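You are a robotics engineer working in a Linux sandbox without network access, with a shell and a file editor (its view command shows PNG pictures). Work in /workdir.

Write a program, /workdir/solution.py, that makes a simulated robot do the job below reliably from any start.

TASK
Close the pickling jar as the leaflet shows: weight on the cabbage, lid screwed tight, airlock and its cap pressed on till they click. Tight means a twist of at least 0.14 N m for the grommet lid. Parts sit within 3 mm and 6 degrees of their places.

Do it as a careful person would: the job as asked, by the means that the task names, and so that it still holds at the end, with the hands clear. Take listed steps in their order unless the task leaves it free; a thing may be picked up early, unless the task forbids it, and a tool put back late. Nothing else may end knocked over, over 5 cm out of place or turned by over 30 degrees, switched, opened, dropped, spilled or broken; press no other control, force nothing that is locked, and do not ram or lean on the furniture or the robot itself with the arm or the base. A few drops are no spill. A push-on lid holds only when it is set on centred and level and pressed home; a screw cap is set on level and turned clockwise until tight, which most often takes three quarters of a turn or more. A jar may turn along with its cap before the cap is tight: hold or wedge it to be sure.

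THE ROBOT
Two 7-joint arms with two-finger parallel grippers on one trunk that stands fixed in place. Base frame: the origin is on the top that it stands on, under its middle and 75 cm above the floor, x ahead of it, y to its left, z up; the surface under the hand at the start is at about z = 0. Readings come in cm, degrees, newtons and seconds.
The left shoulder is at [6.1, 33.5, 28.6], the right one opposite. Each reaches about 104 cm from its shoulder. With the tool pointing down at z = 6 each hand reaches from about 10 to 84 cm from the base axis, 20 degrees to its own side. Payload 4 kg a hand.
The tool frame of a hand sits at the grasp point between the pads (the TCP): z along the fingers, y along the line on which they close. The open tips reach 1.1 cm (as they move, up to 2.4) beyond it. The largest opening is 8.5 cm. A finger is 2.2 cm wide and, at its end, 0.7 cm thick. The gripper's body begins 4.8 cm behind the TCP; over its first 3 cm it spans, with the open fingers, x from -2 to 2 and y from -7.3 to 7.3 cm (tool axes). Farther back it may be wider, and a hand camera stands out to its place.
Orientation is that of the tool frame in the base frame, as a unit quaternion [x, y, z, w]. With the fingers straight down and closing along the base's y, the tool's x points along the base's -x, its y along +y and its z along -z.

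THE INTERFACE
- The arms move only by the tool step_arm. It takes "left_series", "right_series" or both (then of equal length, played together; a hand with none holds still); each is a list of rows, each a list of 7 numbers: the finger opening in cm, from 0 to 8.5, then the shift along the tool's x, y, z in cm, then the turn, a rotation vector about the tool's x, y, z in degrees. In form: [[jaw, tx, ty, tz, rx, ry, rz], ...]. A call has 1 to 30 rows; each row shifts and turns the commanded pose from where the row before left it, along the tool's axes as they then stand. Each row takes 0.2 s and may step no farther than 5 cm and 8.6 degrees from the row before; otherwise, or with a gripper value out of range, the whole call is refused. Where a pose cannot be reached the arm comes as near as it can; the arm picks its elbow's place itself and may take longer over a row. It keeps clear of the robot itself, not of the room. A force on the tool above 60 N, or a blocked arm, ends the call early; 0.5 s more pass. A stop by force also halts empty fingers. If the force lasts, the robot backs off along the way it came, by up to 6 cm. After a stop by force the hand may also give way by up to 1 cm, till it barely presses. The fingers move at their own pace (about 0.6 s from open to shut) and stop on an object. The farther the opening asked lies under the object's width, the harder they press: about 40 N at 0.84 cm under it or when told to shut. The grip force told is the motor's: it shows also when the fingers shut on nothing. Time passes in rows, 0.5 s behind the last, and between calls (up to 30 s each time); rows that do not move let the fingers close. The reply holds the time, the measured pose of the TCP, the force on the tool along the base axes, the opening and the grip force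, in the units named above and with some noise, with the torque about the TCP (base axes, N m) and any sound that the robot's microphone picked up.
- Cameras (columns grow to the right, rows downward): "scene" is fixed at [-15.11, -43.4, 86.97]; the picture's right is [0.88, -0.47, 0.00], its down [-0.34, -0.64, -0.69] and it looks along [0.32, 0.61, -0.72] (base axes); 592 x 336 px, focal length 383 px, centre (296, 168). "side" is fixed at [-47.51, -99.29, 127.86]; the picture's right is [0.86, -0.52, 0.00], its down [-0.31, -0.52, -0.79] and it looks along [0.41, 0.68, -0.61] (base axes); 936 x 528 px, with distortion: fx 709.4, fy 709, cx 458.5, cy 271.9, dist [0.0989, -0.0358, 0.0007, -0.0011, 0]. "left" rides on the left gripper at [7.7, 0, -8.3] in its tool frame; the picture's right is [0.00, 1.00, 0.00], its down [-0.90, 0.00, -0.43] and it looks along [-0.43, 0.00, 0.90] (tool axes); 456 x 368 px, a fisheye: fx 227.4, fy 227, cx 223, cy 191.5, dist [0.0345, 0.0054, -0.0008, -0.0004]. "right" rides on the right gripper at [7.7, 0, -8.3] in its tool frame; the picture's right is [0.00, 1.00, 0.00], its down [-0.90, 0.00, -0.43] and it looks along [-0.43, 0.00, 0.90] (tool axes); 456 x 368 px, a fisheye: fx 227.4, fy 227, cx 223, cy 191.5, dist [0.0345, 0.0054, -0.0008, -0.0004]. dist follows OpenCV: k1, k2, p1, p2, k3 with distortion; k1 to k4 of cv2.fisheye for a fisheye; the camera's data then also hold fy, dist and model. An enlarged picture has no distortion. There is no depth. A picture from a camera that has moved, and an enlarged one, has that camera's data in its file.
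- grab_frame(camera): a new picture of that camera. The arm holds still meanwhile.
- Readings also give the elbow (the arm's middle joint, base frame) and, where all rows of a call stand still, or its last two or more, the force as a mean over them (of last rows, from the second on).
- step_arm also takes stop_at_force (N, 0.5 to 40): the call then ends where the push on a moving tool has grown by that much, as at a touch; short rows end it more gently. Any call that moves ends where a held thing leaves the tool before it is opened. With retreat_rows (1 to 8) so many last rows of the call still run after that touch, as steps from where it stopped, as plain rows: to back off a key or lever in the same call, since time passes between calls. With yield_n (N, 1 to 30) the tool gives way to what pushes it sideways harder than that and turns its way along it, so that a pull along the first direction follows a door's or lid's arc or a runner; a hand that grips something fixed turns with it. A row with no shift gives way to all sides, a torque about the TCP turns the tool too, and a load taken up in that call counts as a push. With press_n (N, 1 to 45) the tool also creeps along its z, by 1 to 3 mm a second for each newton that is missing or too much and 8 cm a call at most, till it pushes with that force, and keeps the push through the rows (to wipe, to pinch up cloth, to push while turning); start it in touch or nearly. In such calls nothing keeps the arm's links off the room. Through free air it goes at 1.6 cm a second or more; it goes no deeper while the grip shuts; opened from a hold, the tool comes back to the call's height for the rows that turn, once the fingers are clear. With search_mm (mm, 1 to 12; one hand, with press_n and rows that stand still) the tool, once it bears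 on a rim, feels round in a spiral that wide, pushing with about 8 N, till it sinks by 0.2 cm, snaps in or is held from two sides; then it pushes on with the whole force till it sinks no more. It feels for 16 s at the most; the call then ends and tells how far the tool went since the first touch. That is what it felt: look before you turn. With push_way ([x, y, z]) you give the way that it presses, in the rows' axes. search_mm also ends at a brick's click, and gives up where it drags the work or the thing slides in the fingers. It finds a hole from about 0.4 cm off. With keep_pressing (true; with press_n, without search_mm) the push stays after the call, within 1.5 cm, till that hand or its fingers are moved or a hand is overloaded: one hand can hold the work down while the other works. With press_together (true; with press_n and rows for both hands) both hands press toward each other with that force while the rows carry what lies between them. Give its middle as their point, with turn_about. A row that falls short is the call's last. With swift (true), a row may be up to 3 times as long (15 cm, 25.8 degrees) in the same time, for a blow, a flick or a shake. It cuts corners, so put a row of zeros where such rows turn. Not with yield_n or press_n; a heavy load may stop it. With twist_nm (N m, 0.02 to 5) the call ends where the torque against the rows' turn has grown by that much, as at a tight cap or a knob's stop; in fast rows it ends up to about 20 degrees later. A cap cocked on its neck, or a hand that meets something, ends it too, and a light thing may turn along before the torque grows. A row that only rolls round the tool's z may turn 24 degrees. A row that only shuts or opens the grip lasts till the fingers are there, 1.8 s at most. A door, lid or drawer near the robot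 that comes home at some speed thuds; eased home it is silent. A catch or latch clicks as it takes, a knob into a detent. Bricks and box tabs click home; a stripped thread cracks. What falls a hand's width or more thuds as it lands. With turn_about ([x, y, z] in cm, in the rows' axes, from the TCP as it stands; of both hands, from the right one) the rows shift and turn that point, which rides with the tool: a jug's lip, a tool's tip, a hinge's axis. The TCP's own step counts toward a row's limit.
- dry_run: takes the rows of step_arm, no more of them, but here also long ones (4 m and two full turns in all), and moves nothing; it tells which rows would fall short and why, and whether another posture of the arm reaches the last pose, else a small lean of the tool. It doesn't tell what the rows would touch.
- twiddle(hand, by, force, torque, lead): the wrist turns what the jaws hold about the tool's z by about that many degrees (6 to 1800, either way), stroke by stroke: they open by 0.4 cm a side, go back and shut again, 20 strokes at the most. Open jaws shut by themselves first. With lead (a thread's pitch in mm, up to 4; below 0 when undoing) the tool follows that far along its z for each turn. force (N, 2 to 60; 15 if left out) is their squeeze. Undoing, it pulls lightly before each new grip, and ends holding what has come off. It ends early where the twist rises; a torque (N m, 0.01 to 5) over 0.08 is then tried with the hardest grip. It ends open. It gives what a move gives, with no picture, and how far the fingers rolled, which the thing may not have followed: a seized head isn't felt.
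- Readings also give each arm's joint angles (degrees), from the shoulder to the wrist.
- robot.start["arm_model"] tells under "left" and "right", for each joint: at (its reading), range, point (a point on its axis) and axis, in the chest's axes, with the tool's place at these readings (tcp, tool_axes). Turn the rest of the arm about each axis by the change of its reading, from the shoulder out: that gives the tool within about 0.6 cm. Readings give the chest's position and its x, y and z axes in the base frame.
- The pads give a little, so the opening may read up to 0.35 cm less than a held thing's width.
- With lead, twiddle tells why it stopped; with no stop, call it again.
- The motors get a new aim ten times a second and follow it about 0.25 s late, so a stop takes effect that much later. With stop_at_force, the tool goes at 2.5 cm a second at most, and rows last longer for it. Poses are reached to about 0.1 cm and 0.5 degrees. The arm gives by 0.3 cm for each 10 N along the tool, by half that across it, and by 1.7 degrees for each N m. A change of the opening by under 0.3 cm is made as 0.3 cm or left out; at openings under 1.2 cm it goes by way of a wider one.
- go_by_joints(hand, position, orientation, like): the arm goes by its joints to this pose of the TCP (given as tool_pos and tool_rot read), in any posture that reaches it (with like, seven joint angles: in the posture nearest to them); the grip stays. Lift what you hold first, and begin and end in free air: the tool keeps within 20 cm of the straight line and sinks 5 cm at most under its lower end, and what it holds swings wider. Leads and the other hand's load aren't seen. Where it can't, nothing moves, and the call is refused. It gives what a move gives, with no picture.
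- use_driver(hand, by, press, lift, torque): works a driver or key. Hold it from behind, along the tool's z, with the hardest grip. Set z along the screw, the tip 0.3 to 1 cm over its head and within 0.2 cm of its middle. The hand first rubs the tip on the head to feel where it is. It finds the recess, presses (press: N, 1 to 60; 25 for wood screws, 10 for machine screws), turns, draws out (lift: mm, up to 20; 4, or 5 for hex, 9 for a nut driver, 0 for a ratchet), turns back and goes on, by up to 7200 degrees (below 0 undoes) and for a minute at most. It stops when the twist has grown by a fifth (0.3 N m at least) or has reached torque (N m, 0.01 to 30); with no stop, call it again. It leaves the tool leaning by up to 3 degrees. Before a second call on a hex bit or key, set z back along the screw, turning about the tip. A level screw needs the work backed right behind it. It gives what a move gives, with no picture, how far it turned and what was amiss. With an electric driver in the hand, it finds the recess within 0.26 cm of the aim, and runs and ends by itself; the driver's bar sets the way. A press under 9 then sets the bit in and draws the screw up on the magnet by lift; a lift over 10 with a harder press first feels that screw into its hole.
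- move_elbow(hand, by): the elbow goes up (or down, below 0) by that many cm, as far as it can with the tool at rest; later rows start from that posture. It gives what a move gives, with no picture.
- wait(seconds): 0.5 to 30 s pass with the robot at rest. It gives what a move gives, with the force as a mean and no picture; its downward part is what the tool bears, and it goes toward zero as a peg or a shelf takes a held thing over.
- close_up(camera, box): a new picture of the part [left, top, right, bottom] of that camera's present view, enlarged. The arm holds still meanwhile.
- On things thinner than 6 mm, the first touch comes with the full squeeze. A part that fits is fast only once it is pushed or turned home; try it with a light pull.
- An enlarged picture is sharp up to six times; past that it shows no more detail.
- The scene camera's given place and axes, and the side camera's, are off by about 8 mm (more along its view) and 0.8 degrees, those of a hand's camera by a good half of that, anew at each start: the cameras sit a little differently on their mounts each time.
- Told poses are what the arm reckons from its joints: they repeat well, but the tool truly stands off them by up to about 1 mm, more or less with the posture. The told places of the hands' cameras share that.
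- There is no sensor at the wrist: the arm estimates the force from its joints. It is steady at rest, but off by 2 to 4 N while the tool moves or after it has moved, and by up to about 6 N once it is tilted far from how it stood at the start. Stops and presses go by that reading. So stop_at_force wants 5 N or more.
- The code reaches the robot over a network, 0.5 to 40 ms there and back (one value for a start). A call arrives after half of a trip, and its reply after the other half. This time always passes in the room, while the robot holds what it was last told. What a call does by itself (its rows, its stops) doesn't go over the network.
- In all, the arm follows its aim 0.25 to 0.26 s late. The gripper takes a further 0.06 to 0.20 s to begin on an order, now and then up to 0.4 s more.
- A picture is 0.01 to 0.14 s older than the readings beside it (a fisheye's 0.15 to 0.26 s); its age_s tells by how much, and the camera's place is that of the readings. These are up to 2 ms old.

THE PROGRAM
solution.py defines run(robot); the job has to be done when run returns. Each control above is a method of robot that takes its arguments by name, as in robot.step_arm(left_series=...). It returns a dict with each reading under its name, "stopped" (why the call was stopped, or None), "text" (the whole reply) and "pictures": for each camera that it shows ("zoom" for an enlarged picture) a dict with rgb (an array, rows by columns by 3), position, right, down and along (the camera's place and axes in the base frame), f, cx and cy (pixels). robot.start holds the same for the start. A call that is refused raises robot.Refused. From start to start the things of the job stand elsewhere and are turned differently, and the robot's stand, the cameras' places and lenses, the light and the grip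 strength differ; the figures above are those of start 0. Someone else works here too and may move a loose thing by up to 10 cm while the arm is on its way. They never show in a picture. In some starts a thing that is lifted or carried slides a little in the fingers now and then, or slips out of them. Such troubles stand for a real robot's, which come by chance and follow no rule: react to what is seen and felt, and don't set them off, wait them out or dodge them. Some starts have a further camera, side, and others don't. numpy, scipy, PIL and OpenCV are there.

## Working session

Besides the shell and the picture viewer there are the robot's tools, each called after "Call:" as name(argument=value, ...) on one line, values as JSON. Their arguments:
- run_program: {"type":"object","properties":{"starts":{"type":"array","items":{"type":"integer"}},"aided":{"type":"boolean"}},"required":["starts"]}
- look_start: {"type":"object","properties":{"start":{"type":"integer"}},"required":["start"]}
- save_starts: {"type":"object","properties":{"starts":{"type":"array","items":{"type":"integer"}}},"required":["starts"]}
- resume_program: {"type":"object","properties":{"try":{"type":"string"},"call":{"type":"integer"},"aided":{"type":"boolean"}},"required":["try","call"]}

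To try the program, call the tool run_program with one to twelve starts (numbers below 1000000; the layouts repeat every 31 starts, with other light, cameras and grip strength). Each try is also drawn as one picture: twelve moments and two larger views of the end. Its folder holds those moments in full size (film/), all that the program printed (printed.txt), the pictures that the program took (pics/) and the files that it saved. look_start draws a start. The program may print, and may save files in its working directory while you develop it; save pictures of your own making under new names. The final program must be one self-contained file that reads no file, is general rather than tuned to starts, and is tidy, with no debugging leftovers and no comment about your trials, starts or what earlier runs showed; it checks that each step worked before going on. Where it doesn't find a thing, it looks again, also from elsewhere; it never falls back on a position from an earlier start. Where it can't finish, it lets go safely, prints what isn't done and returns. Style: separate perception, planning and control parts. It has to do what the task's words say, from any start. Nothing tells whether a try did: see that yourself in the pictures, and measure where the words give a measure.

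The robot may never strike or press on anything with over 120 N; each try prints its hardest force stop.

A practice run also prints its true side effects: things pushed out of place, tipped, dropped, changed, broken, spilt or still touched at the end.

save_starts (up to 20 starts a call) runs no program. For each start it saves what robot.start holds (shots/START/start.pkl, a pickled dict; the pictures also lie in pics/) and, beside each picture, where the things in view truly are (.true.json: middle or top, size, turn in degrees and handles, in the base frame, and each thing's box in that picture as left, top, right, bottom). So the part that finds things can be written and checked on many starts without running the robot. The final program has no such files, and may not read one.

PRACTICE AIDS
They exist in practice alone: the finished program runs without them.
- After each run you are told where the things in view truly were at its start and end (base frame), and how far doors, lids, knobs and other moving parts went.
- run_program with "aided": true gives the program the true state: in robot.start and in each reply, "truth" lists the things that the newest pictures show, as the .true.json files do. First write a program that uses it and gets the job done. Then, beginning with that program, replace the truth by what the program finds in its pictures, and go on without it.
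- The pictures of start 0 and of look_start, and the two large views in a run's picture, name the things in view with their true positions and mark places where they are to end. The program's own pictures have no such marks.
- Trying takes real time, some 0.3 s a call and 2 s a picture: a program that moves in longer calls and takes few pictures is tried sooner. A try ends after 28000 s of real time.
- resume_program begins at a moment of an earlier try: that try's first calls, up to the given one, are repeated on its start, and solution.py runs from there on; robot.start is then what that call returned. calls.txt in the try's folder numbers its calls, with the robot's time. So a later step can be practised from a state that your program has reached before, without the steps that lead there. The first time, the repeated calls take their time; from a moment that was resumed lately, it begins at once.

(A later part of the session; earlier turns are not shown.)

```bash
cd /workdir && cat src/f_job.py
```

```text
# ======================================================================================
# The job
# ======================================================================================

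ATTEMPTS = 12
AWKWARD = 8.5           # from this cost on, a part is first moved into the open
CALIBRATION_VIEWS = ((-135, 0, 20), (-45, -20, 34), (45, 0, 20), (135, 15, 30), (90, -35, 20), (0, -15, 24), (-90, 10, 26))
LID_PRESS = 20          # keeps the jar from turning along with its lid
TIGHT = 0.3             # the twist that counts as tight, with room for the error of the reading


class Job:
    """The leaflet's steps, each of them checked and tried again where it fails."""

    def __init__(self, robot):
        self.robot = robot
        self.bench = Bench()
        self.places = self.bench.places
        self.planner = Planner(self.bench)
        self.right, self.left = (Hand(robot, side, self.planner) for side in ("right", "left"))
        self.hands = {hand.arm: hand for hand in (self.right, self.left)}
        self.arms = [(self.right.arm, 0.0), (self.left.arm, 1.5)]
        self.seated = set()     # parts that stand in their places on the jar
        self.clicked = set()

    # ---- looking ----

    def claim(self, hand):
        """Give a hand the room over the bench."""
        (self.left if hand is self.right else self.right).park()

    def hover(self, hand, x, y):
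        """An overview from high above a spot."""
        self.claim(hand)
        hand.rise(TRAVEL_HEIGHT + 4)
        if not (hand.go_high((x, y, 42)) or hand.go_home() and hand.go_high((x, y, 42))):
            raise Trouble("the hand cannot get above the bench")
        return hand.eye.overview()

    def find_board(self):
        found = []
        for y in (-17, -45, 10, -31, -3):
            view = self.hover(self.right, 29, y)
            found.append((*find_board(view), view))
            if found[-1][0] > 0.85:
                break
        score, self.bench.board, view = max(found, key=lambda entry: entry[0])
        if score < 0.55:
            raise Trouble("the board is not to be seen")
        return view

    def forget(self, part):
        self.places.pop(part, None)
        self.seated.discard(part)
        self.clicked.discard(part)

    def note(self, part, fit):
        """Take a measurement in, and judge by it whether the part is seated."""
        if part is not JAR and JAR in self.places and part.sits(fit.place, self.places[JAR]):
            self.seated.add(part)
        else:
            self.forget(part)
        self.places[part] = fit.place

    def survey(self, parts, on_jar=False):
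        """Look for parts from one spot after the other, until all of them are found."""
        for part in parts:
            self.forget(part)
        for across, along in ((3, 0), (3, 20), (3, -20), (-3, 32), (-3, -32), (12, 10), (12, -10), (-9, 12), (-9, -12)):
            x, y, _ = self.bench.board.outer((across, along, 0))
            view = self.hover(self.right, x, min(y, 12))
            for part in parts:
                fits = [] if part in self.places else [self.right.eye.search(view, part)]
                if fits and on_jar and JAR in self.places:
                    fits.append(self.right.eye.on_jar(part, self.places[JAR].raised(part.seat)))
                fits = [fit for fit in fits if fit and fit.shows(part)]
                if fits:
                    self.note(part, max(fits, key=lambda fit: fit.quality))
            if all(part in self.places for part in parts):
                return
        raise Trouble("not to be seen: " + ", ".join(part.name for part in parts if part not in self.places))

    def approach(self, hand, part, choices, distance=22.0):
        """Bring the camera to where it sees a part well; False if there is no such place."""
        route = self.planner.viewpoint(hand.arm, part, choices, hand.width, hand.load, distance)
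        return route is not None and hand.enter(route)

    def inspect(self, hand, part):
        """Look at a part from any handy side."""
        self.claim(hand)
        choices = [(abs(tilt) / 15, tool_axes(azimuth, tilt)) for azimuth in range(0, 360, 45) for tilt in (0, -20, 20)]
        if not (self.approach(hand, part, choices) or self.approach(hand, part, choices[1::2], 32.0)):
            raise Trouble(f"there is no view of the {part.name}")

    def sight(self, hand, part):
        """Measure a part anew from where the hand is; if it is gone, look round for it."""
        old = self.places[part]
        if part is LID and part in self.seated:
            return self.sight_lid(hand)
        if old.foot[2] > self.places[JAR].at(WEIGHT.seat / 2)[2]:
            fit = hand.eye.on_jar(part, old)
        else:
            fit = hand.eye.resting(part, part.middle(old), 1.5)
            fit = fit if fit.shows(part) else hand.eye.search(hand.eye.overview(), part)
        if not (fit and fit.shows(part)):
            self.forget(part)
            raise Trouble(f"the {part.name} is not where it was")
        self.note(part, fit)
        if part is JAR:
            self.shift_jar(fit.place.foot)

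    def sight_lid(self, hand):
        """Measure where the jar stands by the lid on it."""
        fit = hand.eye.near(LID, self.places[LID], 0.05)
        if not fit.shows(LID):
            fit = hand.eye.near(LID, self.places[LID], 0.05, reach=11.0)
        if not fit.shows(LID):
            raise Trouble("the lid on the jar is not to be seen")
        self.shift_jar(fit.place.foot)

    @property
    def landmark(self):
        """The part that shows best where the jar stands."""
        return LID if LID in self.seated else JAR

    def shift_jar(self, spot):
        for part in (JAR, *self.seated):
            self.places[part] = Place(np.array([*spot[:2], self.places[part].foot[2]]), UP)

    def sight_load(self, hand):
        """Measure the part in the fingers; returns how far it has shifted."""
        load, fit = hand.load, hand.eye.held()
        if not fit.sure:
            return 0.0
        hand.load = replace(load, place=fit.place.seen_from(hand.pose))
        return norm(hand.load.place.foot - load.place.foot)

    def calibrate(self, hand):
        """Learn how a hand's camera sits, from views of the lid from several sides."""
        mount, sightings, misses = hand.eye.mount, [], np.ones(1)
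        place = self.places[LID]
        height, slack = LID.middle(place)[2], 0.2
        if place.tilt < 3 and LID not in self.seated:
            height, slack = self.bench.floor(place.foot) + LID.height / 2, 0.02
        facing = np.degrees(np.arctan2(*(hand.arm.shoulder - place.foot)[1::-1]))
        for azimuth, tilt, distance in CALIBRATION_VIEWS:
            choices = [(abs(a) / 40 + abs(b) / 15, tool_axes(facing + azimuth + a, tilt + b))
                       for a in (0, 30, -30, 60, -60) for b in (0, 15, -15)]
            if self.approach(hand, LID, choices, distance):
                fit = hand.eye.near(LID, place, 3, 0.7 if place.tilt < 3 else 5)
                if not fit.shows(LID):
                    break
                sightings.append((fit.view.told, fit.view.camera.inner(LID.middle(fit.place))))
                if len(sightings) >= 5:
                    misses = mount.calibrate(sightings, height, slack)
                    if misses.max() < 0.12:
                        break
        mount.known = misses.max() < 0.4
        if not mount.known:
            mount.error = np.zeros(6)
            self.sight(hand, LID)
            raise Trouble(f"the views of the {hand.side} camera do not agree")

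    def ready(self, hand):
        self.claim(hand)
        if not hand.eye.mount.known:
            self.calibrate(hand)

    def prepare(self):
        """Find the board and the parts, and measure them with a camera whose seat is known."""
        view = self.find_board()
        self.survey(PARTS)
        self.ready(self.right)
        self.bench.board = find_board(view)[1]
        self.survey(PARTS)
        self.inspect(self.right, JAR)
        self.sight(self.right, JAR)

    # ---- taking and bringing ----

    def come_by(self, route, part):
        """Go to the first pose of a route, with a last look at a part on the way; False if the arm cannot."""
        hand, old = self.hands[route.arm], self.places[part]
        choices = [(0, route.poses[0].axes)]
        viewing = self.planner.viewpoint(hand.arm, part, choices, hand.width, hand.load, 19.0, route.poses)
        on_the_way = viewing is not None and hand.enter(viewing)
        if not on_the_way:
            self.inspect(hand, part)
        self.sight(hand, part)
        new = self.places[part]
        shift = norm(part.middle(new) - part.middle(old))
        if shift > (0.8 if part is self.landmark else 0.3) or angle(new.axis, old.axis) > 4:
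            raise Trouble(f"the {part.name} is not quite where it was seen")
        if part is JAR and shift < 0.3:     # the earlier view, from above, was the sharper one
            self.shift_jar(old.foot)
        if on_the_way:
            hand.move(*viewing.poses[1:3])
        return on_the_way or hand.enter(route)

    def reach_for(self, grasp, route):
        """Come near a part with the fingers open; returns the pose at which to close them, or None."""
        hand, part = self.hands[route.arm], grasp.part
        self.ready(hand)
        hand.rise()
        hand.set_jaw(grasp.opening)
        old = self.places[part]
        if not self.come_by(route, LID if {part, LID} <= self.seated else part):
            return None
        new, middle = self.places[part], part.middle(old)
        start, pose = (pose.turned(align(old.axis, new.axis), middle).shifted(part.middle(new) - middle)
                       for pose in route.poses[:2])
        hand.move(start)
        hand.way_out = start
        return pose

    def take(self, ways):
        """Pick a part up by the first of the ways that the arm can follow."""
        for grasp, route in ways:
            hand, pose = self.hands[route.arm], self.reach_for(grasp, route)
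            if pose is None:
                continue
            if hand.feel(pose, 0.5):
                raise Trouble(f"the fingers met something on the way to the {grasp.part.name}")
            hand.grip(grasp)
            del self.places[grasp.part]
            hand.back_out()
            return hand
        return None

    def put_down(self, hand):
        """Set the held part on a free spot of the board."""
        part = hand.load.part
        route = next((route for route in self.planner.set_downs(hand.arm, hand.load, 3) if hand.enter(route)), None)
        if route is None:
            raise Trouble(f"there is no room to put the {part.name} down")
        hand.way_out = route.poses[0]
        hand.feel(route.poses[1].shifted(-0.3 * UP), 0.15)
        self.places[part] = hand.load_place
        hand.release(1.5)
        self.inspect(hand, part)
        self.sight(hand, part)

    def rake(self, part):
        """Draw a part out of a tight corner with a fingertip."""
        for opening, route in self.planner.rakes(self.arms, part):
            hand = self.hands[route.arm]
            self.ready(hand)
            hand.rise()
            hand.set_jaw(opening)
            if self.come_by(route, part):
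                hand.way_out, start, end, _ = route.poses
                if not hand.feel(start, 0.5):
                    hand.feel(end, 0.4)
                    shift = hand.pose.origin - start.origin
                    hand.way_out = hand.way_out.shifted(shift)
                    self.places[part] = Place(self.places[part].foot + shift, self.places[part].axis)
                hand.back_out()
                return True
        return False

    def fetch(self, part):
        """The hand that holds a part so that it can be brought to the jar."""
        for hand in self.hands.values():
            if hand.load and hand.load.part is part and hand.tries < 2 and self.planner.deliveries(hand.arm, hand.load):
                return hand
            if hand.load:
                self.put_down(hand)
        for count in range(4):
            direct = self.planner.to_the_jar(self.arms, part)
            if count == 0 and direct and direct[0][1].cost > AWKWARD:
                hand = self.take(self.planner.into_the_open(self.arms, part))
                if hand:
                    self.put_down(hand)
                    continue
            hand = self.take(direct)
            if hand and self.sight_load(hand) < 0.7:
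                return hand
            hand = hand or self.take(self.planner.into_the_open(self.arms, part))
            if hand:
                self.put_down(hand)
                continue
            raked = self.rake(part)
            self.inspect(self.right, part)
            self.sight(self.right, part)
            if not raked:
                break
        raise Trouble(f"the {part.name} is out of the fingers' reach")

    def bring(self, hand):
        """Carry the held part over the jar and line it up; returns the tool's pose at the end of its way down."""
        part = hand.load.part
        hand.tries += 1
        for route in self.planner.deliveries(hand.arm, hand.load, 3):
            hover, end = (hand.load.place.carried_by(pose).foot[2] - self.places[JAR].foot[2] for pose in route.poses)
            if not self.come_by(route, self.landmark):
                continue
            for _ in range(3):
                hand.move(hand.load.pose_near(self.places[JAR].raised(hover), route.poses[0]))
                shift = self.sight_load(hand)
                if shift > 1.0:
                    raise Trouble(f"the {part.name} has slid in the fingers")
                if shift < 0.3:
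                    break
            hand.eye.near(self.landmark, self.places[self.landmark], 0.05, reach=0.5)
            hand.way_out = hand.load.pose_near(self.places[JAR].raised(hover), route.poses[0])
            hand.move(hand.way_out.shifted(-1.5 * UP))
            return hand.way_out.shifted((end - hover) * UP)
        raise Trouble(f"the arm cannot bring the {part.name} to the jar")

    def standing_off(self, hand):
        """How far the held part is above its seat."""
        return hand.load_place.foot[2] - self.places[JAR].at(hand.load.part.seat)[2]

    def let_go(self, hand, above=0.0):
        part = hand.load.part
        self.seated.add(part)
        self.places[part] = self.places[JAR].raised(part.seat + above)
        hand.release(1.0)
        hand.back_out()

    def set_on(self, part, highest):
        """Lower a part until it bears on the jar no higher than this above its seat; returns the hand."""
        hand = self.fetch(part)
        pose = self.bring(hand)
        hand.clicked = False
        met = hand.feel(pose.shifted(-0.7 * UP), 0.15)
        if self.standing_off(hand) > highest:
            hand.press(10, hand.still(3), search_mm=3)
        if not met or self.standing_off(hand) > highest:
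            raise Trouble(f"the {part.name} did not come to sit in its place")
        return hand

    def check(self, hand, part):
        """See that a part sits where it should; if it does not, it counts as loose again."""
        self.inspect(hand, part)
        if part is not LID:
            self.sight(hand, self.landmark)
        fit = hand.eye.on_jar(part, self.places[part])
        if fit.shows(part):
            self.note(part, fit)
        else:
            self.forget(part)
        if part not in self.seated:
            raise Trouble(f"the {part.name} does not sit in its place")
        if part is LID:
            self.shift_jar(fit.place.foot)

    # ---- the steps ----

    def lay_in(self, part):
        """Lower a part to its seat, or as near as the fingers can go, and let it go."""
        hand = self.right
        if part not in self.seated:
            hand = self.fetch(part)
            pose = self.bring(hand)
            if hand.feel(pose, 0.3) and hand.pose.origin[2] > pose.origin[2] + 0.6:
                raise Trouble(f"the {part.name} caught on the way in")
            self.let_go(hand)
        self.check(hand, part)

    def off_centre(self, part):
        return (self.places[part].foot - self.places[JAR].foot) * [1, 1, 0]

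    def centre_weight(self):
        """Lift the weight a little by its knob and set it down in the middle."""
        offset = self.off_centre(WEIGHT)
        for grasp, _, route in self.planner.from_above(self.arms, WEIGHT, KNOB_TOP):
            hand, pose = self.hands[route.arm], self.reach_for(grasp, route)
            if pose is not None and not hand.feel(pose, 0.4):
                hand.grip(grasp)
                for shift in (0.3 * UP, 0.3 * UP - offset, -offset):
                    hand.feel(pose.shifted(shift), 0.2)
                hand.way_out = hand.way_out.shifted(-offset)
                self.let_go(hand)
                return self.check(hand, WEIGHT)
        raise Trouble("no hand can reach the weight in the jar")

    def lay_weight(self):
        self.lay_in(WEIGHT)
        for allowed in (0.18, 0.22, 0.25):
            if norm(self.off_centre(WEIGHT)) < allowed:
                return
            self.centre_weight()
        raise Trouble("the weight does not stay in the middle")

    def stroke(self, hand, grasp, start, sweep):
        """One clockwise turn of the lid; returns the twist that the lid bore at its end."""
        lid = self.places[LID]
        if hand.feel(start, 0.3):
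            raise Trouble("the fingers met something on the way to the lid")
        hand.way_out = None
        hand.grip(grasp)
        hand.press(LID_PRESS, hand.still(5))
        if not hand.twist(lid.foot, sweep - 6, LID_PRESS, twist_nm=0.45):
            hand.twist(lid.foot, 6, LID_PRESS)
        held = hand.reading("torque")[2]
        turned = angle(hand.pose.axes[:, 1], start.axes[:, 1])
        self.places[LID] = lid.raised(max(-THREAD_PITCH * turned / 360, self.places[JAR].at(LID.seat)[2] - lid.foot[2]))
        hand.release(grasp.opening - grasp.hold.width)
        twist = held - hand.reading("torque")[2]
        if twist < TIGHT:
            start = start.shifted(0.5 * UP)
            hand.move(*(start.turned(turn(-left * UP), lid.foot) for left in np.linspace(turned, 0, 1 + int(np.ceil(turned / 8)))))
        return twist

    def tighten_lid(self):
        for grasp, sweep, route in self.planner.from_above(self.arms, LID, LID.holds[0], (150, 90, 45)):
            hand, pose = self.hands[route.arm], self.reach_for(grasp, route)
            if pose is None:
                continue
            for _ in range(0, 1000, sweep):
                if self.stroke(hand, grasp, grasp.load().pose_near(self.places[LID], pose), sweep) >= TIGHT:
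                    hand.move(hand.pose.shifted(3.5 * UP))
                    self.places[LID] = self.places[JAR].raised(LID.seat)
                    return self.check(hand, LID)
            raise Trouble("the lid does not get tight")
        raise Trouble("no hand can turn the lid")

    def screw_on(self):
        hand = self.right
        if LID not in self.seated:
            hand = self.set_on(LID, THREAD_RISE + 0.3)
            self.let_go(hand, THREAD_RISE)
        self.check(hand, LID)
        self.tighten_lid()

    def press_until_click(self, hand, forces):
        height = hand.pose.origin[2]
        for force in forces:
            if not hand.clicked and hand.pose.origin[2] > height - 0.6:
                hand.press(force, hand.still(6))
        return hand.clicked

    def press_home(self, part):
        """Press on a part from above with the fingertips, which bear more than a grip does."""
        for grasp, _, route in self.planner.from_above(self.arms, part, part.crown):
            hand, pose = self.hands[route.arm], self.reach_for(grasp, route)
            if pose is None:
                continue
            hand.clicked = False
            if hand.feel(pose.shifted(-0.8 * UP), 0.2) and self.press_until_click(hand, (20, 30, 38, 45, 45)):
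                self.clicked.add(part)
                return self.check(hand, part)
            break
        raise Trouble(f"the {part.name} does not click")

    def click_on(self, part):
        """Set a part on and press it home, harder and harder until it clicks."""
        hand = self.right
        if part not in self.seated:
            hand = self.set_on(part, 0.5)
            if self.press_until_click(hand, (12, 18, 24)):
                self.clicked.add(part)
            self.let_go(hand)
        self.check(hand, part)
        if part not in self.clicked:
            self.press_home(part)

    def withdraw(self):
        """Take the hands up and away from the jar."""
        for hand in self.hands.values():
            if hand.load and hand.load.part in self.seated:
                hand.release(1.0)
            if not hand.parked:
                hand.rise()

    def recover(self):
        """Get the hands clear, and look for what has gone missing."""
        self.withdraw()
        held = [hand.load.part for hand in self.hands.values() if hand.load]
        missing = [part for part in PARTS if part not in self.places and part not in held]
        if missing and self.right.eye.mount.known:
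            self.survey(missing, on_jar=True)

    def attempt(self, step, recover):
        """Try a step until it works, in other ways as the failures add up; False if it never does."""
        for count in range(ATTEMPTS):
            self.planner.variety = max(0, count - 1) * 1.5
            try:
                if count:
                    recover()
                step()
                return True
            except (Trouble, self.robot.Refused) as trouble:
                print(f"Trouble: {trouble}")
        return False

    def leave(self):
        """Put down what is still held, and take the hands away."""
        self.withdraw()
        for hand in self.hands.values():
            if hand.load:
                self.put_down(hand)
                hand.rise()

    def do(self):
        steps = [("find the parts", self.prepare),
                 ("put the weight on the cabbage", self.lay_weight),
                 ("screw the lid on tight", self.screw_on),
                 ("press the airlock cup on", partial(self.click_on, CUP)),
                 ("put the float bell in", partial(self.lay_in, BELL)),
                 ("press the vent cap on", partial(self.click_on, CAP))]
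        try:
            while steps and self.attempt(steps[0][1], self.recover):
                steps.pop(0)
        finally:
            self.attempt(self.leave, self.withdraw)
            print("Not done: " + "; ".join(name for name, _ in steps) if steps else "The jar is closed.")


def run(robot):
    Job(robot).do()
```

```bash
cd /workdir && cat src/a_geo.py src/b_parts.py
```

```text
"""Close a pickling jar: weight, screw lid, airlock cup, float bell and vent cap.

Lengths are in cm, angles in degrees, forces in N and torques in N m.
The file holds, in this order: geometry, models, perception, planning, control and the job.
"""
import itertools
from dataclasses import dataclass, replace
from functools import lru_cache, partial, reduce

import cv2
import numpy as np
from scipy.optimize import least_squares
from scipy.spatial.transform import Rotation


# ======================================================================================
# Geometry
# ======================================================================================

AHEAD, LEFT, UP = np.eye(3)


def norm(vectors):
    return np.sqrt(np.einsum("...i,...i", vectors, vectors))


def unit(vectors):
    return vectors / np.maximum(norm(vectors), 1e-9)[..., None]


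def turn(vector):
    """Matrix of a rotation vector in degrees."""
    return cv2.Rodrigues(np.radians(np.asarray(vector, float)))[0]


def turn_vector(matrix):
    return np.degrees(Rotation.from_matrix(matrix).as_rotvec())


def angle(a, b):
    return np.degrees(np.arctan2(norm(np.cross(a, b)), np.sum(a * b, axis=-1)))


def align(a, b):
    """The smallest rotation that takes direction a to direction b."""
    return turn(unit(np.cross(a, b)) * angle(a, b))


def heading(azimuth):
    return turn(azimuth * UP) @ AHEAD


def basis(axis):
    """Axes (as columns) whose z is the given axis and whose y is level."""
    level = np.cross(UP, axis)
    level = unit(level) if norm(level) > 0.1 else unit(np.cross(axis, AHEAD))
    return np.column_stack([np.cross(level, axis), level, axis])


def box_distance(coordinates, low, high):
    """Signed distance to a box along the axes; the points come as one array per coordinate."""
    excess = [np.maximum(a - values, values - b) for values, a, b in zip(coordinates, low, high)]
    return np.sqrt(sum(np.maximum(e, 0) ** 2 for e in excess)) + np.minimum(reduce(np.maximum, excess), 0)


def line_distance(points, start, end):
    way = np.subtract(end, start)
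    share = np.clip((points - start) @ way / (way @ way), 0, 1)
    return norm(points - start - share[..., None] * way)


@dataclass(frozen=True, eq=False)
class Pose:
    """A frame: its origin and its axes (as columns)."""
    origin: np.ndarray
    axes: np.ndarray

    def outer(self, points):
        return np.asarray(points) @ self.axes.T + self.origin

    def inner(self, points):
        return (points - self.origin) @ self.axes

    def shifted(self, shift):
        return Pose(self.origin + shift, self.axes)

    def turned(self, rotation, pivot):
        return Pose(pivot + rotation @ (self.origin - pivot), rotation @ self.axes)

    def steps_to(self, goal, length, degrees):
        """Evenly spaced poses after this one, up to the goal."""
        shift, roll = goal.origin - self.origin, turn_vector(goal.axes @ self.axes.T)
        count = int(np.ceil(max(norm(shift) / length, norm(roll) / degrees, 1)))
        return [Pose(self.origin + shift * i / count, turn(roll * i / count) @ self.axes)
                for i in range(1, count + 1)]


@dataclass(frozen=True, eq=False)
class Place:
    """Where a round part is: the middle of its foot and the direction from foot to top."""
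    foot: np.ndarray
    axis: np.ndarray

    def at(self, height):
        return self.foot + height * self.axis

    def raised(self, height):
        return Place(self.at(height), self.axis)

    def seen_from(self, pose):
        return Place(pose.inner(self.foot), self.axis @ pose.axes)

    def carried_by(self, pose):
        return Place(pose.outer(self.foot), pose.axes @ self.axis)

    def polar(self, points):
        """Radius and height of points in the part's own frame."""
        offset = points - self.foot
        height = offset @ self.axis
        return np.sqrt(np.maximum(norm(offset) ** 2 - height ** 2, 0)), height

    def circle(self, radius, height, count):
        phase = np.linspace(0, 2 * np.pi, count, endpoint=False)
        spokes = np.column_stack([np.cos(phase), np.sin(phase)]) @ basis(self.axis)[:, :2].T
        return self.at(height) + radius * spokes

    @property
    def tilt(self):
        return angle(self.axis, UP)


# ======================================================================================
# Models of the parts and of the hand
# ======================================================================================

@dataclass(frozen=True)
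class Hold:
    """A stretch of a part that the pads can take."""
    width: float
    lowest: float       # the pads stay above this height of the part
    reach: float        # how far the tips go past the part's axis
    play: float = 2.0   # by how much the fingers open wider on their way in
    cost: float = 0.0


@dataclass(frozen=True)
class Part:
    name: str
    rings: tuple        # its body: inner radius, outer radius, bottom, top
    looks: tuple = ()   # what a camera sees of it: radius, bottom, top, tint
    marks: tuple = ()   # dark lines drawn round it: radius, height
    holds: tuple = ()
    rough_holds: tuple = ()     # good enough to move it into the open
    seat: float = 0.0   # height of its foot above the jar's foot once it is home
    entry: float = 0.0  # from this far above its seat it may touch something
    drop: float = 0.0   # how far above its seat it may be let go
    play: tuple = ()    # how far beside and above its seat it can be once it is set on
    crown: Hold = None  # where the fingertips can press on it from above

    @property
    def radius(self):
        return max(ring[1] for ring in self.rings)

    @property
    def height(self):
        return max(ring[3] for ring in self.rings)

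    @property
    def extent(self):
        return np.hypot(self.radius, self.height / 2)

    def middle(self, place):
        return place.at(self.height / 2)

    def distance(self, place, points):
        polar = place.polar(points)
        return np.min([box_distance(polar, (inner or -outer, bottom), (outer, top))
                       for inner, outer, bottom, top in self.rings], axis=0)

    def sits(self, place, jar):
        """Whether it stands on the jar, centred, level and low enough."""
        beside, height = jar.polar(place.foot)
        return beside < self.play[0] and -1 < height - self.seat < self.play[1] and place.tilt < 6

    def skin(self, place):
        """Points spread over the outside of the part."""
        return np.vstack([place.circle(outer, height, 16) for _, outer, bottom, top in self.rings
                          for height in np.linspace(bottom, top, 2 + int((top - bottom) / 2))])


JAR = Part("jar",
           rings=((0, 5.1, 0, 1.5), (0, 4.85, 1.5, 9.2), (4.5, 4.85, 9.2, 11.4), (3.6, 3.95, 11.4, 13.4)),
           looks=((4.6, 1.3, 9.2, "purple"), (5.16, 0.3, 1.3, "teal")))
WEIGHT = Part("weight",
              rings=((0, 3.3, 0, 1.4), (0, 0.9, 1.4, 3.6)),
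              looks=((3.3, 0.25, 1.2, "pale"), (0.9, 1.2, 3.45, "pale")),
              holds=(Hold(1.8, 1.85, 0.8),), seat=9.2, entry=4.6, drop=0.9, play=(1.5, 0.8))
LID = Part("lid",
           rings=((4.1, 4.5, 0, 1.2), (0, 4.5, 1.2, 1.6), (0, 2.25, 1.6, 3.4), (0.42, 0.9, 3.4, 3.6)),
           looks=((4.5, 0.15, 1.6, "teal"), (2.15, 1.6, 3.4, "teal"), (0.92, 3.4, 3.6, "orange")),
           holds=(Hold(4.5, 2.0, 0.7),), seat=12.2, entry=1.6, play=(0.8, 1.0))
CUP = Part("airlock cup",
           rings=((0, 0.4, 0, 2.6), (0, 1.75, 2.6, 2.9), (1.55, 1.75, 2.9, 8.8)),
           looks=((1.73, 2.65, 8.8, "pale"), (0.4, 0.07, 2.65, "pale")), marks=((1.75, 5.55),),
           holds=(Hold(3.5, 4.4, 1.0), Hold(3.5, 5.6, 0.6, 1.2, cost=1.5)),
           rough_holds=tuple(Hold(3.5, lowest, 0.4, 1.2, abs(lowest - 4.6) / 2) for lowest in (3.2, 4.6, 6.0, 7.0)),
           seat=13.2, entry=3.0, play=(0.5, 0.8), crown=Hold(2.7, 9.1, 0, 0))
BELL = Part("float bell",
            rings=((0, 1.05, 0, 3.4), (0, 0.4, 3.4, 5.2)),
            looks=((1.05, 0.03, 3.35, "yellow"), (0.4, 3.35, 5.18, "yellow")),
            holds=(Hold(0.8, 3.9, 0.5, 1.5),),
            rough_holds=(Hold(2.1, 0.6, 0.5, 1.5), Hold(2.1, 0.6, 0.15, 1.2, 1.0), Hold(2.1, -0.4, 0.15, 1.2, 1.5)),
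            seat=17.0, entry=5.4, drop=2.2, play=(0.6, 1.0))
CAP = Part("vent cap",
           rings=((0, 2.15, 0, 2.0),),
           looks=((2.15, 0.1, 1.96, "red"),),
           holds=(Hold(4.3, 0.45, 0.8), Hold(4.3, 0.45, 0.5, 1.0, cost=1.5)),
           seat=21.2, entry=1.3, play=(0.5, 0.6), crown=Hold(0, 2.3, 0, 0))
KNOB_TOP = Hold(1.8, 2.5, 0.8, 1.0)     # takes the weight where the jar's neck leaves little room
SOCKET = Part("socket", rings=((0, 1.4, 0, 3.0),))
PARTS = (JAR, LID, WEIGHT, CUP, BELL, CAP)

THREAD_PITCH = 0.4
THREAD_RISE = 0.6       # a lid that is only set on stands this much above its seat
BOARD_HALF = np.array([13.5, 26.0])
BOARD_TOP = 1.1
SOCKET_AT = (-10.0, 18.5, BOARD_TOP)
OPEN = 8.5
CAMERA = Pose(np.array([7.7, 0, -8.3]), np.array([[0, -0.903, -0.430], [1, 0, 0], [0, -0.430, 0.903]]))


def tool_axes(azimuth, tilt, axis=UP):
    """Fingers down along an axis and tilted about their closing line; below 0 the camera is the lower side."""
    return basis(axis) @ turn(azimuth * UP) @ np.diag([-1.0, 1.0, -1.0]) @ turn(tilt * LEFT)


def tip_reach(width):
    """How far the fingertips stand out beyond the TCP at this opening."""
    return np.sqrt(5.715 ** 2 - (width / 2 - 0.55) ** 2) - 3.256


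def hand_boxes(width):
    """The gripper as boxes in the tool frame: low corner, high corner, margin to keep."""
    tip, gap = tip_reach(width), width / 2
    finger = [((-1.1, gap, tip - 0.6), (1.1, gap + 0.8, tip), 0.2),
              ((-1.1, gap, tip - 3.8), (1.1, gap + 1.4, tip - 0.6), 0.2),
              ((-2.0, gap, tip - 6.0), (2.0, min(gap + 3.6, 7.4), tip - 3.8), 0.4),
              ((-2.0, 0.0, -9.5), (2.0, 6.3 + 0.13 * width, -4.8), 0.5)]
    mirrored = [((low[0], -high[1], low[2]), (high[0], -low[1], high[2]), margin) for low, high, margin in finger]
    cameras = [((3.5, -1.5, -11.6), (9.8, 1.5, -8.2), 0.7), ((3.3, -4.6, -16.8), (8.0, 4.6, -14.0), 0.7),
               ((-5.6, -1.5, -12.0), (-2.0, 1.5, -8.0), 0.5)]
    return finger + mirrored + cameras


@lru_cache(maxsize=None)
def hand_balls(width):
    """The hand as balls in the tool frame: rows of x, y, z and radius."""
    balls = [(0, 0, -depth, 4.6) for depth in (11.5, 14, 17, 20, 23, 27)]
    for low, high, margin in hand_boxes(width):
        ticks = [np.linspace(a, b, 2 + int((b - a) / (0.5 + 3 * margin))) for a, b in zip(low, high)]
        balls += [(*point, margin) for point in itertools.product(*ticks)]
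    return np.array(balls)


@dataclass(frozen=True, eq=False)
class Load:
    """A part in the hand, with its place in the tool frame."""
    part: Part
    place: Place
    width: float

    def pose_for(self, goal, azimuth):
        """The tool pose that puts the part at a place, turned about its axis by azimuth."""
        axes = tool_axes(azimuth, 0, goal.axis) @ align(self.place.axis, -UP)
        return Pose(goal.foot - axes @ self.place.foot, axes)

    def pose_near(self, goal, pose):
        """The tool pose that puts the part at a place with the least turn from a given pose."""
        axes = align(pose.axes @ self.place.axis, goal.axis) @ pose.axes
        return Pose(goal.foot - axes @ self.place.foot, axes)

    def balls(self):
        skin = self.part.skin(self.place)
        return np.column_stack([skin, np.full(len(skin), 0.5)])


def is_hidden(eye, points, width, load=None):
    """Which points (tool frame) the fingers or their load hide from the eye."""
    way = points - eye
    way = np.where(np.abs(way) < 1e-9, 1e-9, way)
    hidden = np.zeros(len(points), bool)
    for low, high, _ in hand_boxes(width)[:8]:
        near, far = (np.subtract(low, 0.15) - eye) / way, (np.add(high, 0.15) - eye) / way
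        entry, leave = np.minimum(near, far).max(axis=1), np.maximum(near, far).min(axis=1)
        hidden |= (entry < leave) & (entry > 0) & (entry < 1)
    if load is not None:
        rays = eye + unit(way)[:, None] * np.arange(6, 20, 0.6)[:, None]
        hidden |= load.part.distance(load.place, rays).min(axis=1) < 0.5
    return hidden
```

```bash
cd /workdir && cat src/c_see.py
```

```text
# ======================================================================================
# Perception
# ======================================================================================

CONTRAST = 0.1      # the step in tint that counts as a clear edge


class View:
    """One picture, with the camera that took it."""

    def __init__(self, picture, mount):
        axes = np.array([picture["right"], picture["down"], picture["along"]], float).T
        self.told = Pose(np.array(picture["position"], float), Rotation.from_matrix(axes).as_matrix())
        self.mount = mount
        self.focal = np.array([picture["f"], picture.get("fy", picture["f"])])
        self.centre = np.array([picture["cx"], picture["cy"]]) - 0.5
        self.lens = [*picture["dist"][::-1], 1.0] if picture.get("model") == "fisheye" else None
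        self.rgb = np.asarray(picture["rgb"], np.float32)
        self.size = np.array(self.rgb.shape[1::-1])
        self.maps = {}

    @property
    def camera(self):
        return self.mount.correct(self.told)

    def project(self, points):
        local = self.camera.inner(points)
        if self.lens is None:
            return local[..., :2] / np.maximum(local[..., 2:], 1e-3) * self.focal + self.centre
        off_axis = np.arctan2(norm(local[..., :2]), local[..., 2])
        bent = off_axis * np.polyval(self.lens, off_axis ** 2)
        return unit(local[..., :2]) * bent[..., None] * self.focal + self.centre

    def shows(self, points):
        pixels = self.project(points)
        inside = np.all((pixels > 3) & (pixels < self.size - 4), axis=-1)
        return inside if self.lens is None else inside & (norm(pixels - self.centre) < 235)

    def pixels_per_cm(self, point):
        depth = norm(point - self.camera.origin) if self.lens else self.camera.inner(point)[2]
        return self.focal[0] / max(depth, 1.0)

    def tint(self, name, blur):
        """A map that is high where the picture has a tint."""
        blur = round(max(blur, 0.8), 1)
        if (name, blur) not in self.maps:
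            red, green, blue = cv2.split(cv2.GaussianBlur(self.rgb, (0, 0), blur) + 6)
            top = np.maximum(red, np.maximum(green, blue))
            warm, sunny, light = (red - green) / top, (green - blue) / top, np.log(top / 260)
            self.maps[name, blur] = {
                "pale": lambda: 0.3 * light - np.hypot(warm, sunny),
                "teal": lambda: -0.6 * warm,
                "yellow": lambda: 0.7 * sunny - 0.2 * np.abs(warm),
                "red": lambda: 0.6 * warm - 1.3 * np.abs(sunny),
                "purple": lambda: 0.4 * warm - sunny,
                "orange": lambda: 0.4 * (warm + sunny),
                "tan": lambda: -np.clip(warm, 0, 0.45) - np.clip(0.1 - sunny, 0, 0.1),
                "shade": lambda: 0.5 * np.log(green / 260)}[name]()
        return self.maps[name, blur]

    def read(self, name, pixels, blur):
        flat = pixels.reshape(len(pixels), -1, 2).astype(np.float32)
        values = cv2.remap(self.tint(name, blur), flat, None, cv2.INTER_LINEAR, borderMode=cv2.BORDER_REPLICATE)
        return values.reshape(pixels.shape[:-1])


class Mount:
    """How a hand's camera truly sits, against the place that is told for it."""

    def __init__(self):
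        self.error = np.zeros(6)
        self.known = False

    def correct(self, told, error=None):
        error = self.error if error is None else error
        return Pose(told.outer(error[:3]), told.axes @ turn(error[3:]))

    def calibrate(self, sightings, height, slack):
        """From (told camera pose, one point in the camera's frame) pairs and that point's height.

        Returns by how much each sighting is missed.
        """
        def misses(guess):
            miss = np.array([self.correct(told, guess[:6]).inner(guess[6:]) - seen for told, seen in sightings])
            rays = unit(np.array([seen for _, seen in sightings]))
            return miss - 0.6 * rays * np.sum(miss * rays, axis=1, keepdims=True)

        def residuals(guess):
            return np.concatenate([misses(guess).ravel() / 0.05, guess[:6] / 0.4, [(guess[8] - height) / slack]])

        told, seen = sightings[0]
        guess = least_squares(residuals, [*self.error, *self.correct(told).outer(seen)], loss="soft_l1").x
        self.error = guess[:6]
        return norm(misses(guess))


def entry_depth(place, cylinders, eye, rays, shrink=0.0):
    """How far unit rays from the eye run before they enter one of a part's cylinders."""
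    frame = Pose(place.foot, basis(place.axis))
    start, way = frame.inner(eye), rays @ frame.axes + 1e-9
    flat, mixed = norm(way[:, :2]) ** 2, way[:, :2] @ start[:2]
    depth = np.full(len(rays), np.inf)
    for radius, bottom, top, *_ in cylinders:
        root = mixed ** 2 - flat * (start[:2] @ start[:2] - (radius - shrink) ** 2)
        half = np.sqrt(np.maximum(root, 0))
        ends = (np.array([[bottom + shrink], [top - shrink]]) - start[2]) / way[:, 2]
        enter = np.maximum((-mixed - half) / flat, ends.min(axis=0))
        leave = np.minimum((-mixed + half) / flat, ends.max(axis=0))
        depth = np.minimum(depth, np.where((root > 0) & (enter < leave), enter, np.inf))
    return depth


@dataclass(frozen=True, eq=False)
class Edges:
    """Points on the edges of a part as a camera sees them. Normals point out of the tint."""
    points: np.ndarray
    normals: np.ndarray
    tints: np.ndarray


def visible_edges(part, place, eye, covered):
    """The outlines of a part's tints, its inner edges (tint "shade") and its marks (tint "line")."""
    points, normals, tints = [], [], []
    for radius, bottom, top, tint in part.looks:
        count = int(16 + 16 * radius)
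        rims = np.vstack([place.circle(radius, bottom, count), place.circle(radius, top, count)])
        tangents = np.cross(place.axis, rims - place.foot)
        spots, ways = [rims], [tangents]
        distance, level = place.polar(eye)
        if distance > radius:
            toward = (eye - place.at(level)) / distance
            heights = np.arange(bottom + 0.15, top, 0.25)[:, None]
            for side in (-1, 1):
                spoke = toward * radius / distance + side * np.cross(place.axis, toward) * np.sqrt(1 - (radius / distance) ** 2)
                spots.append(place.at(heights) + radius * spoke)
                ways.append(np.tile(place.axis, (len(heights), 1)))
        spots, ways = np.vstack(spots), unit(np.vstack(ways))
        rays = unit(spots - eye)
        across = np.cross(rays, ways)
        shown = (norm(across) > 0.3) & (entry_depth(place, part.looks, eye, rays, 0.01) > norm(spots - eye) - 0.1)
        across = unit(across)
        alike = [look for look in part.looks if look[3] == tint]
        plus, minus = (np.isfinite(entry_depth(place, alike, eye, unit(spots + sign * 0.12 * across - eye)))
                       for sign in (1, -1))
        inner = plus & minus & (place.polar(spots)[1] > bottom + 0.01) & (part is not JAR)
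        shown &= (plus != minus) | inner
        points.append(spots[shown])
        normals.append(np.where(plus[:, None], -across, across)[shown])
        tints.append(np.where(inner, "shade", tint)[shown])
    for radius, height in part.marks:
        spots = place.circle(radius, height, 72)
        spokes, rays = unit(spots - place.at(height)), unit(spots - eye)
        shown = np.sum(spokes * rays, axis=1) < -0.25
        points.append(spots[shown])
        normals.append(unit(np.cross(rays, np.cross(place.axis, spokes)))[shown])
        tints.append(np.full(shown.sum(), "line"))
    points, normals, tints = np.vstack(points), np.vstack(normals), np.concatenate(tints)
    free = ~covered(points)
    return Edges(points[free], normals[free], tints[free])


@dataclass(frozen=True, eq=False)
class Guess:
    """A place to begin a fit from, and how far the part may be off it along the given axes."""
    place: Place
    axes: np.ndarray
    shift: tuple
    swing: tuple


@dataclass(frozen=True, eq=False)
class Fit:
    place: Place
    quality: float      # the share of the outline that the picture bears out
    score: float        # the same, with inner edges and the sharpness of the match counted in
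    view: View

    def shows(self, part):
        """Whether the match is good enough to take it for that part; glass has weak edges."""
        return self.quality > (0.4 if part is JAR else 0.7)

    @property
    def sure(self):
        return self.quality > 0.88


class Fitter:
    """Fits the outline of a part to one picture.

    Against a cluttered background any change in brightness counts as an edge of a pale part.
    """

    def __init__(self, view, part, covered, cluttered=False):
        self.view, self.part, self.cluttered = view, part, cluttered
        self.covered = lambda points: covered(points) | ~view.shows(points)
        self.eye = view.camera.origin

    def steps(self, edges, offsets, span, shifts=np.zeros((1, 2))):
        """How clear the edge is at each point, at offsets along its normal or for shifts in pixels."""
        view, spots = self.view, edges.points[:, None] + offsets[:, None] * edges.normals[:, None]
        blur = 0.4 * span * view.pixels_per_cm(edges.points.mean(axis=0))
        inner, outer = (view.project(spots + sign * span * edges.normals[:, None]) + shifts for sign in (-1, 1))
        drops = np.zeros(inner.shape[:2])
        for tint in set(edges.tints):
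            rows = edges.tints == tint
            read = partial(view.read, blur=blur)
            within, without = inner[rows], outer[rows]
            if tint == "line":
                drops[rows] = np.minimum(read("shade", within), read("shade", without)) - read("shade", (within + without) / 2)
            elif tint != "shade":
                drops[rows] = read(tint, within) - read(tint, without)
            if tint == "shade" or (tint == "pale" and self.cluttered):
                drops[rows] = np.maximum(drops[rows], np.abs(read("shade", within) - read("shade", without)))
        return drops / CONTRAST

    def slide(self, guess, reach):
        """The guess moved along its first two axes to where its outline fits best, with a score."""
        edges = visible_edges(self.part, guess.place, self.eye, self.covered)
        rows = edges.tints != "shade"
        if rows.sum() < 12:
            return -1.0, guess
        edges = Edges(edges.points[rows], edges.normals[rows], edges.tints[rows])
        ticks = np.arange(-reach, reach + 0.01, 0.25)
        moves = np.array(list(itertools.product(ticks, ticks))) @ guess.axes[:, :2].T
        middle = self.part.middle(guess.place)
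        shifts = self.view.project(middle + moves) - self.view.project(middle)
        scores = np.tanh(self.steps(edges, np.zeros(1), 0.25, shifts) / 1.5).mean(axis=0)
        best = np.argmax(scores - 0.03 * norm(moves) / max(reach, 1))
        return scores[best], replace(guess, place=Place(guess.place.foot + moves[best], guess.place.axis))

    def refine(self, guess):
        """Draw the outline onto the nearest edges, held back by what the guess allows."""
        part, place = self.part, guess.place
        grain = max(0.06, 1.6 / self.view.pixels_per_cm(part.middle(place)))
        stiffness = np.zeros((6, 6))
        stiffness[:3, :3] = guess.axes.T / np.array(guess.shift)[:, None]
        stiffness[3:, 3:] = guess.axes.T / np.radians(guess.swing)[:, None]
        for window in (0.6, 0.5, 0.35, 0.25, 0.2, 0.15, 0.15):
            edges = visible_edges(part, place, self.eye, self.covered)
            outline = edges.tints != "shade"
            if outline.sum() < 12:
                return Fit(place, 0.0, 0.0, self.view)
            offsets = np.linspace(-window, window, 25)
            drops = self.steps(edges, offsets, max(grain, window / 4))
            summits = drops >= cv2.dilate(drops, np.ones((1, 5), np.uint8))
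            liked = summits * np.tanh(np.maximum(drops, 0)) * np.exp(-0.5 * (offsets / (0.7 * window)) ** 2)
            peak = np.abs(offsets - offsets[liked.argmax(axis=1)][:, None]) <= 1.5 * grain
            height = np.where(peak, drops, 0).max(axis=1)
            crest = np.maximum(np.where(peak, drops, 0) - 0.6 * height[:, None], 0) + 1e-9
            found = crest @ offsets / crest.sum(axis=1)
            strength = np.clip(height, 0, 1)
            middle = part.middle(place)
            slopes = np.hstack([edges.normals, np.cross(edges.points - middle, edges.normals)])
            strayed = np.concatenate([middle - part.middle(guess.place), np.cross(guess.place.axis, place.axis)])
            change = np.zeros(6)
            for spread in (window, window / 2, window / 4):
                weights = strength * np.where(outline, 1, 0.3) / (1 + ((found - slopes @ change) / spread) ** 2)
                weights = np.sqrt(weights / len(weights)) / 0.012
                change = np.linalg.lstsq(np.vstack([slopes * weights[:, None], stiffness]),
                                         np.concatenate([found * weights, -stiffness @ strayed]), rcond=None)[0]
            axis = turn(np.degrees(change[3:])) @ place.axis
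            place = Place(middle + change[:3] - axis * part.height / 2, axis)
        miss = np.abs(found - slopes @ change)
        clear = np.clip(2 * height, 0, 1)
        sharp = clear * np.exp(-0.5 * (miss / 0.05) ** 2)
        return Fit(place, (clear * (miss < 0.11))[outline].mean(),
                   np.average(sharp, weights=np.where(outline, 1, 0.5)), self.view)

    def best(self, guesses, reach):
        slid = sorted((self.slide(guess, reach) for guess in guesses), key=lambda entry: -entry[0])
        return max((self.refine(guess) for _, guess in slid[:4]), key=lambda fit: fit.score)


def resting_guesses(bench, part, spot, slack):
    """The ways in which a part can rest with its middle over a spot; slack is the doubt in height."""
    def guess(axis, height, swing, doubt=slack):
        middle = np.array([*spot[:2], height])
        return Guess(Place(middle - axis * part.height / 2, axis), np.eye(3), (3, 3, doubt), swing)

    local = bench.board.inner(spot)[:2]
    outside = np.abs(local) - BOARD_HALF
    floors = [floor for floor, possible in ((BOARD_TOP, outside.max() < 1.5), (0.0, outside.max() > -0.5)) if possible]
    guesses = [guess(UP, floor + part.height / 2, (0.5, 0.5, 1)) for floor in floors]
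    if part in (CUP, BELL):
        guesses += [guess(heading(azimuth), floor + part.radius, (3, 3, 30))
                    for floor in floors for azimuth in range(0, 360, 15)]
    side = np.argmax(outside)
    if part is not JAR and -1 < outside[side] < part.extent:
        outward = bench.board.axes[:, side] * np.sign(local[side])
        if part in (CUP, BELL):
            guesses += [guess(unit(turn(azimuth * UP) @ outward - 0.25 * UP) * sign, 0.6 + part.radius, (8, 8, 30), 0.5)
                        for sign in (1, -1) for azimuth in range(-60, 61, 20)]
        else:
            tilt = np.arcsin(BOARD_TOP / (part.radius + 0.6))
            axis = np.cos(tilt) * UP + np.sin(tilt) * outward
            guesses.append(guess(axis, part.radius * np.sin(tilt) + axis[2] * part.height / 2, (4, 4, 1), 0.3))
    return guesses


def bench_map(view, tint, height, step):
    """A tint as seen from above on a level plane, with the grid points and which of them are in view."""
    xs, ys = np.arange(0, 62, step), np.arange(-90, 70, step)
    grid = np.stack(np.broadcast_arrays(xs[:, None], ys, height), axis=-1)
    pixels = view.project(grid)
    return view.read(tint, pixels, 0.8), grid, view.shows(grid) & (pixels[..., 1] < 225)


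def find_board(view):
    """The best match of the board's rectangle in a picture from above: score and pose."""
    step = 0.25
    tan, grid, shown = bench_map(view, "tan", BOARD_TOP, step)
    slopes = [np.clip(cv2.Sobel(cv2.GaussianBlur(tan, (0, 0), 1.2), -1, *order) / 0.25, -1, 1) * shown
              for order in ((0, 1), (1, 0))]
    share = np.linspace(-0.95, 0.95, 30)
    rim = [(np.roll([sign, along], side) * BOARD_HALF, side, sign)
           for side in (0, 1) for sign in (-1, 1) for along in share]
    margin = 120
    padded = np.pad(slopes, ((0, 0), (margin, margin), (margin, margin)))
    best = (-1.0, None)
    for yaw in np.arange(-12, 12.1, 0.5):
        axes, total = turn(yaw * UP), np.zeros(tan.shape, np.float32)
        for point, side, sign in rim:
            row, column = margin + np.round(axes[:2, :2] @ point / step).astype(int)
            total -= sign * padded[side, row:row + tan.shape[0], column:column + tan.shape[1]]
        cell = np.unravel_index(total.argmax(), total.shape)
        if total[cell] / len(rim) > best[0]:
            best = (total[cell] / len(rim), Pose(grid[cell] * [1, 1, 0], axes))
    return best


def find_blobs(view, bench, part, count):
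    """Spots on the bench where a patch of a part's tint and size stands out."""
    radius, bottom, top, tint = part.looks[0]
    step = 0.4
    height = BOARD_TOP + (top - 2 if part is JAR else min(radius, top / 2 + 0.3))
    values, grid, shown = bench_map(view, tint, height, step)

    def disc(size):
        return cv2.getStructuringElement(cv2.MORPH_ELLIPSE, (2 * int(size / step) + 1,) * 2)

    values = cv2.morphologyEx(cv2.GaussianBlur(values, (0, 0), 0.7), cv2.MORPH_CLOSE, disc(0.4 * radius))
    patches = cv2.morphologyEx(values, cv2.MORPH_OPEN, disc(0.62 * radius))
    patches = cv2.GaussianBlur(patches - cv2.morphologyEx(patches, cv2.MORPH_OPEN, disc(radius + 1.6)), (0, 0), 0.5 * radius / step)
    points = grid.reshape(-1, 3)
    patches[~shown | (bench.fixture_distance(points * [1, 1, 0] + 2 * UP) < 0).reshape(shown.shape)] = 0
    peaks = np.flatnonzero((patches == cv2.dilate(patches, disc(2.5))) & (patches > 0.03))
    return points[peaks[np.argsort(-patches.ravel()[peaks])][:count]]


class Eye:
    """The camera on one hand: measures parts on the bench, on the jar and in the fingers."""

    def __init__(self, robot, hand, bench):
        self.robot, self.hand, self.bench = robot, hand, bench
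        self.mount = Mount()
        self.whole = View(robot.start["pictures"][hand.side], self.mount)

    def overview(self):
        self.hand.rest()
        return View(self.robot.grab_frame(camera=self.hand.side)["pictures"][self.hand.side], self.mount)

    def close_up(self, centre, radius):
        """An enlarged picture of what lies within a radius of a point; None if that is out of view."""
        self.hand.rest()
        whole, pose = self.whole, self.hand.pose
        whole.told = Pose(pose.outer(CAMERA.origin), pose.axes @ CAMERA.axes)
        if not whole.shows(centre):
            return None
        pixels = whole.project(Place(centre, unit(centre - whole.camera.origin)).circle(1.1 * radius, 0, 12))
        middle, half = (pixels.max(axis=0) + pixels.min(axis=0)) / 2, max(np.ptp(pixels, axis=0).max() / 2, 32)
        box = np.clip([middle - half, middle + half], 0, whole.size).astype(int)
        return View(self.robot.close_up(camera=self.hand.side, box=box.ravel().tolist())["pictures"]["zoom"], self.mount)

    def fitter(self, view, part, cluttered=False):
        """A fitter that leaves out what the fingers and the other parts hide."""
        hand, eye = self.hand, view.camera.origin
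        pose, load = hand.pose, hand.load
        others = [(other, place) for other, place in self.bench.places.items()
                  if other is not part and other is not (load and load.part)]

        def covered(points):
            hidden = is_hidden(pose.inner(eye), pose.inner(points), hand.width, None if load and load.part is part else load)
            for other, place in others:
                if (part, other) not in ((WEIGHT, JAR), (BELL, CUP)) or place.polar(points)[0].min() > other.radius:
                    hidden |= entry_depth(place, other.looks, eye, unit(points - eye), -0.1) < norm(points - eye) - 0.4
            return hidden

        return Fitter(view, part, covered, cluttered)

    def measure(self, part, guesses, reach):
        view = self.close_up(part.middle(guesses[0].place), part.extent + reach + 0.5)
        return self.fitter(view, part).best(guesses, reach) if view else Fit(guesses[0].place, 0.0, 0.0, None)

    def resting(self, part, spot, reach=2.5):
        """A part that rests on the bench within reach of a spot."""
        return self.measure(part, resting_guesses(self.bench, part, spot, 0.04 if self.mount.known else 0.5), reach)

    def near(self, part, place, slack, swing=0.7, reach=1.5):
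        """A part that stands near a place; slack and swing are the doubts in its height and its tilt."""
        return self.measure(part, [Guess(place, np.eye(3), (3, 3, slack), (swing, swing, 1))], reach)

    def on_jar(self, part, expected):
        """A part that should be at a place on the jar, but may have stuck higher up or askew."""
        fit = self.near(part, expected, 0.05)
        if fit.quality > 0.8 and part.sits(fit.place, self.bench.places[JAR]):
            return fit
        axes = [UP, *(unit(UP + 0.35 * heading(azimuth)) for azimuth in range(0, 360, 60))]
        guesses = [Guess(Place(expected.at(height + part.height / 2) - axis * part.height / 2, axis),
                         np.eye(3), (3, 3, 0.7), (10, 10, 1))
                   for height in np.linspace(0, part.entry, 3) for axis in axes]
        return max(fit, self.measure(part, guesses, 3.0), key=lambda entry: entry.score)

    def search(self, view, part):
        """The best fit of a part among the likely spots of an overview, or None."""
        fits = []
        for spot in find_blobs(view, self.bench, part, 5):
            if all(other is part or other.distance(place, spot[None]) > 0 for other, place in self.bench.places.items()):
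                fits.append(self.resting(part, spot))
                if fits[-1].quality > (0.6 if part is JAR else 0.9):
                    break
        best = max(fits, key=lambda fit: fit.quality, default=None)
        return best if best and best.shows(part) else None

    def held(self):
        """The part in the fingers, which may have slid or swung between the pads."""
        self.hand.rest()
        pose, load = self.hand.pose, self.hand.load
        place, axes = load.place.carried_by(pose), pose.axes[:, [0, 2, 1]]
        view = self.close_up(load.part.middle(place), load.part.extent + 1.5)
        fitter = self.fitter(view, load.part, True)
        fit = fitter.refine(Guess(place, axes, (0.25, 0.25, 0.04), (1, 1, 3)))
        if not fit.sure or fit.score < 0.8:
            pivot, guesses = pose.outer((0, 0, tip_reach(load.width) - 0.8)), []
            for swing in (0, 7, -7, 15, -15, 25, -25):
                rotation = turn(swing * pose.axes[:, 1])
                swung = Place(pivot + rotation @ (place.foot - pivot), rotation @ place.axis)
                guesses.append(Guess(swung, axes, (1, 1, 0.04), (2, 2, 10)))
            other = fitter.best(guesses, 1.5)
            fit = other if other.score > fit.score + 0.06 else fit
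        return fit
```

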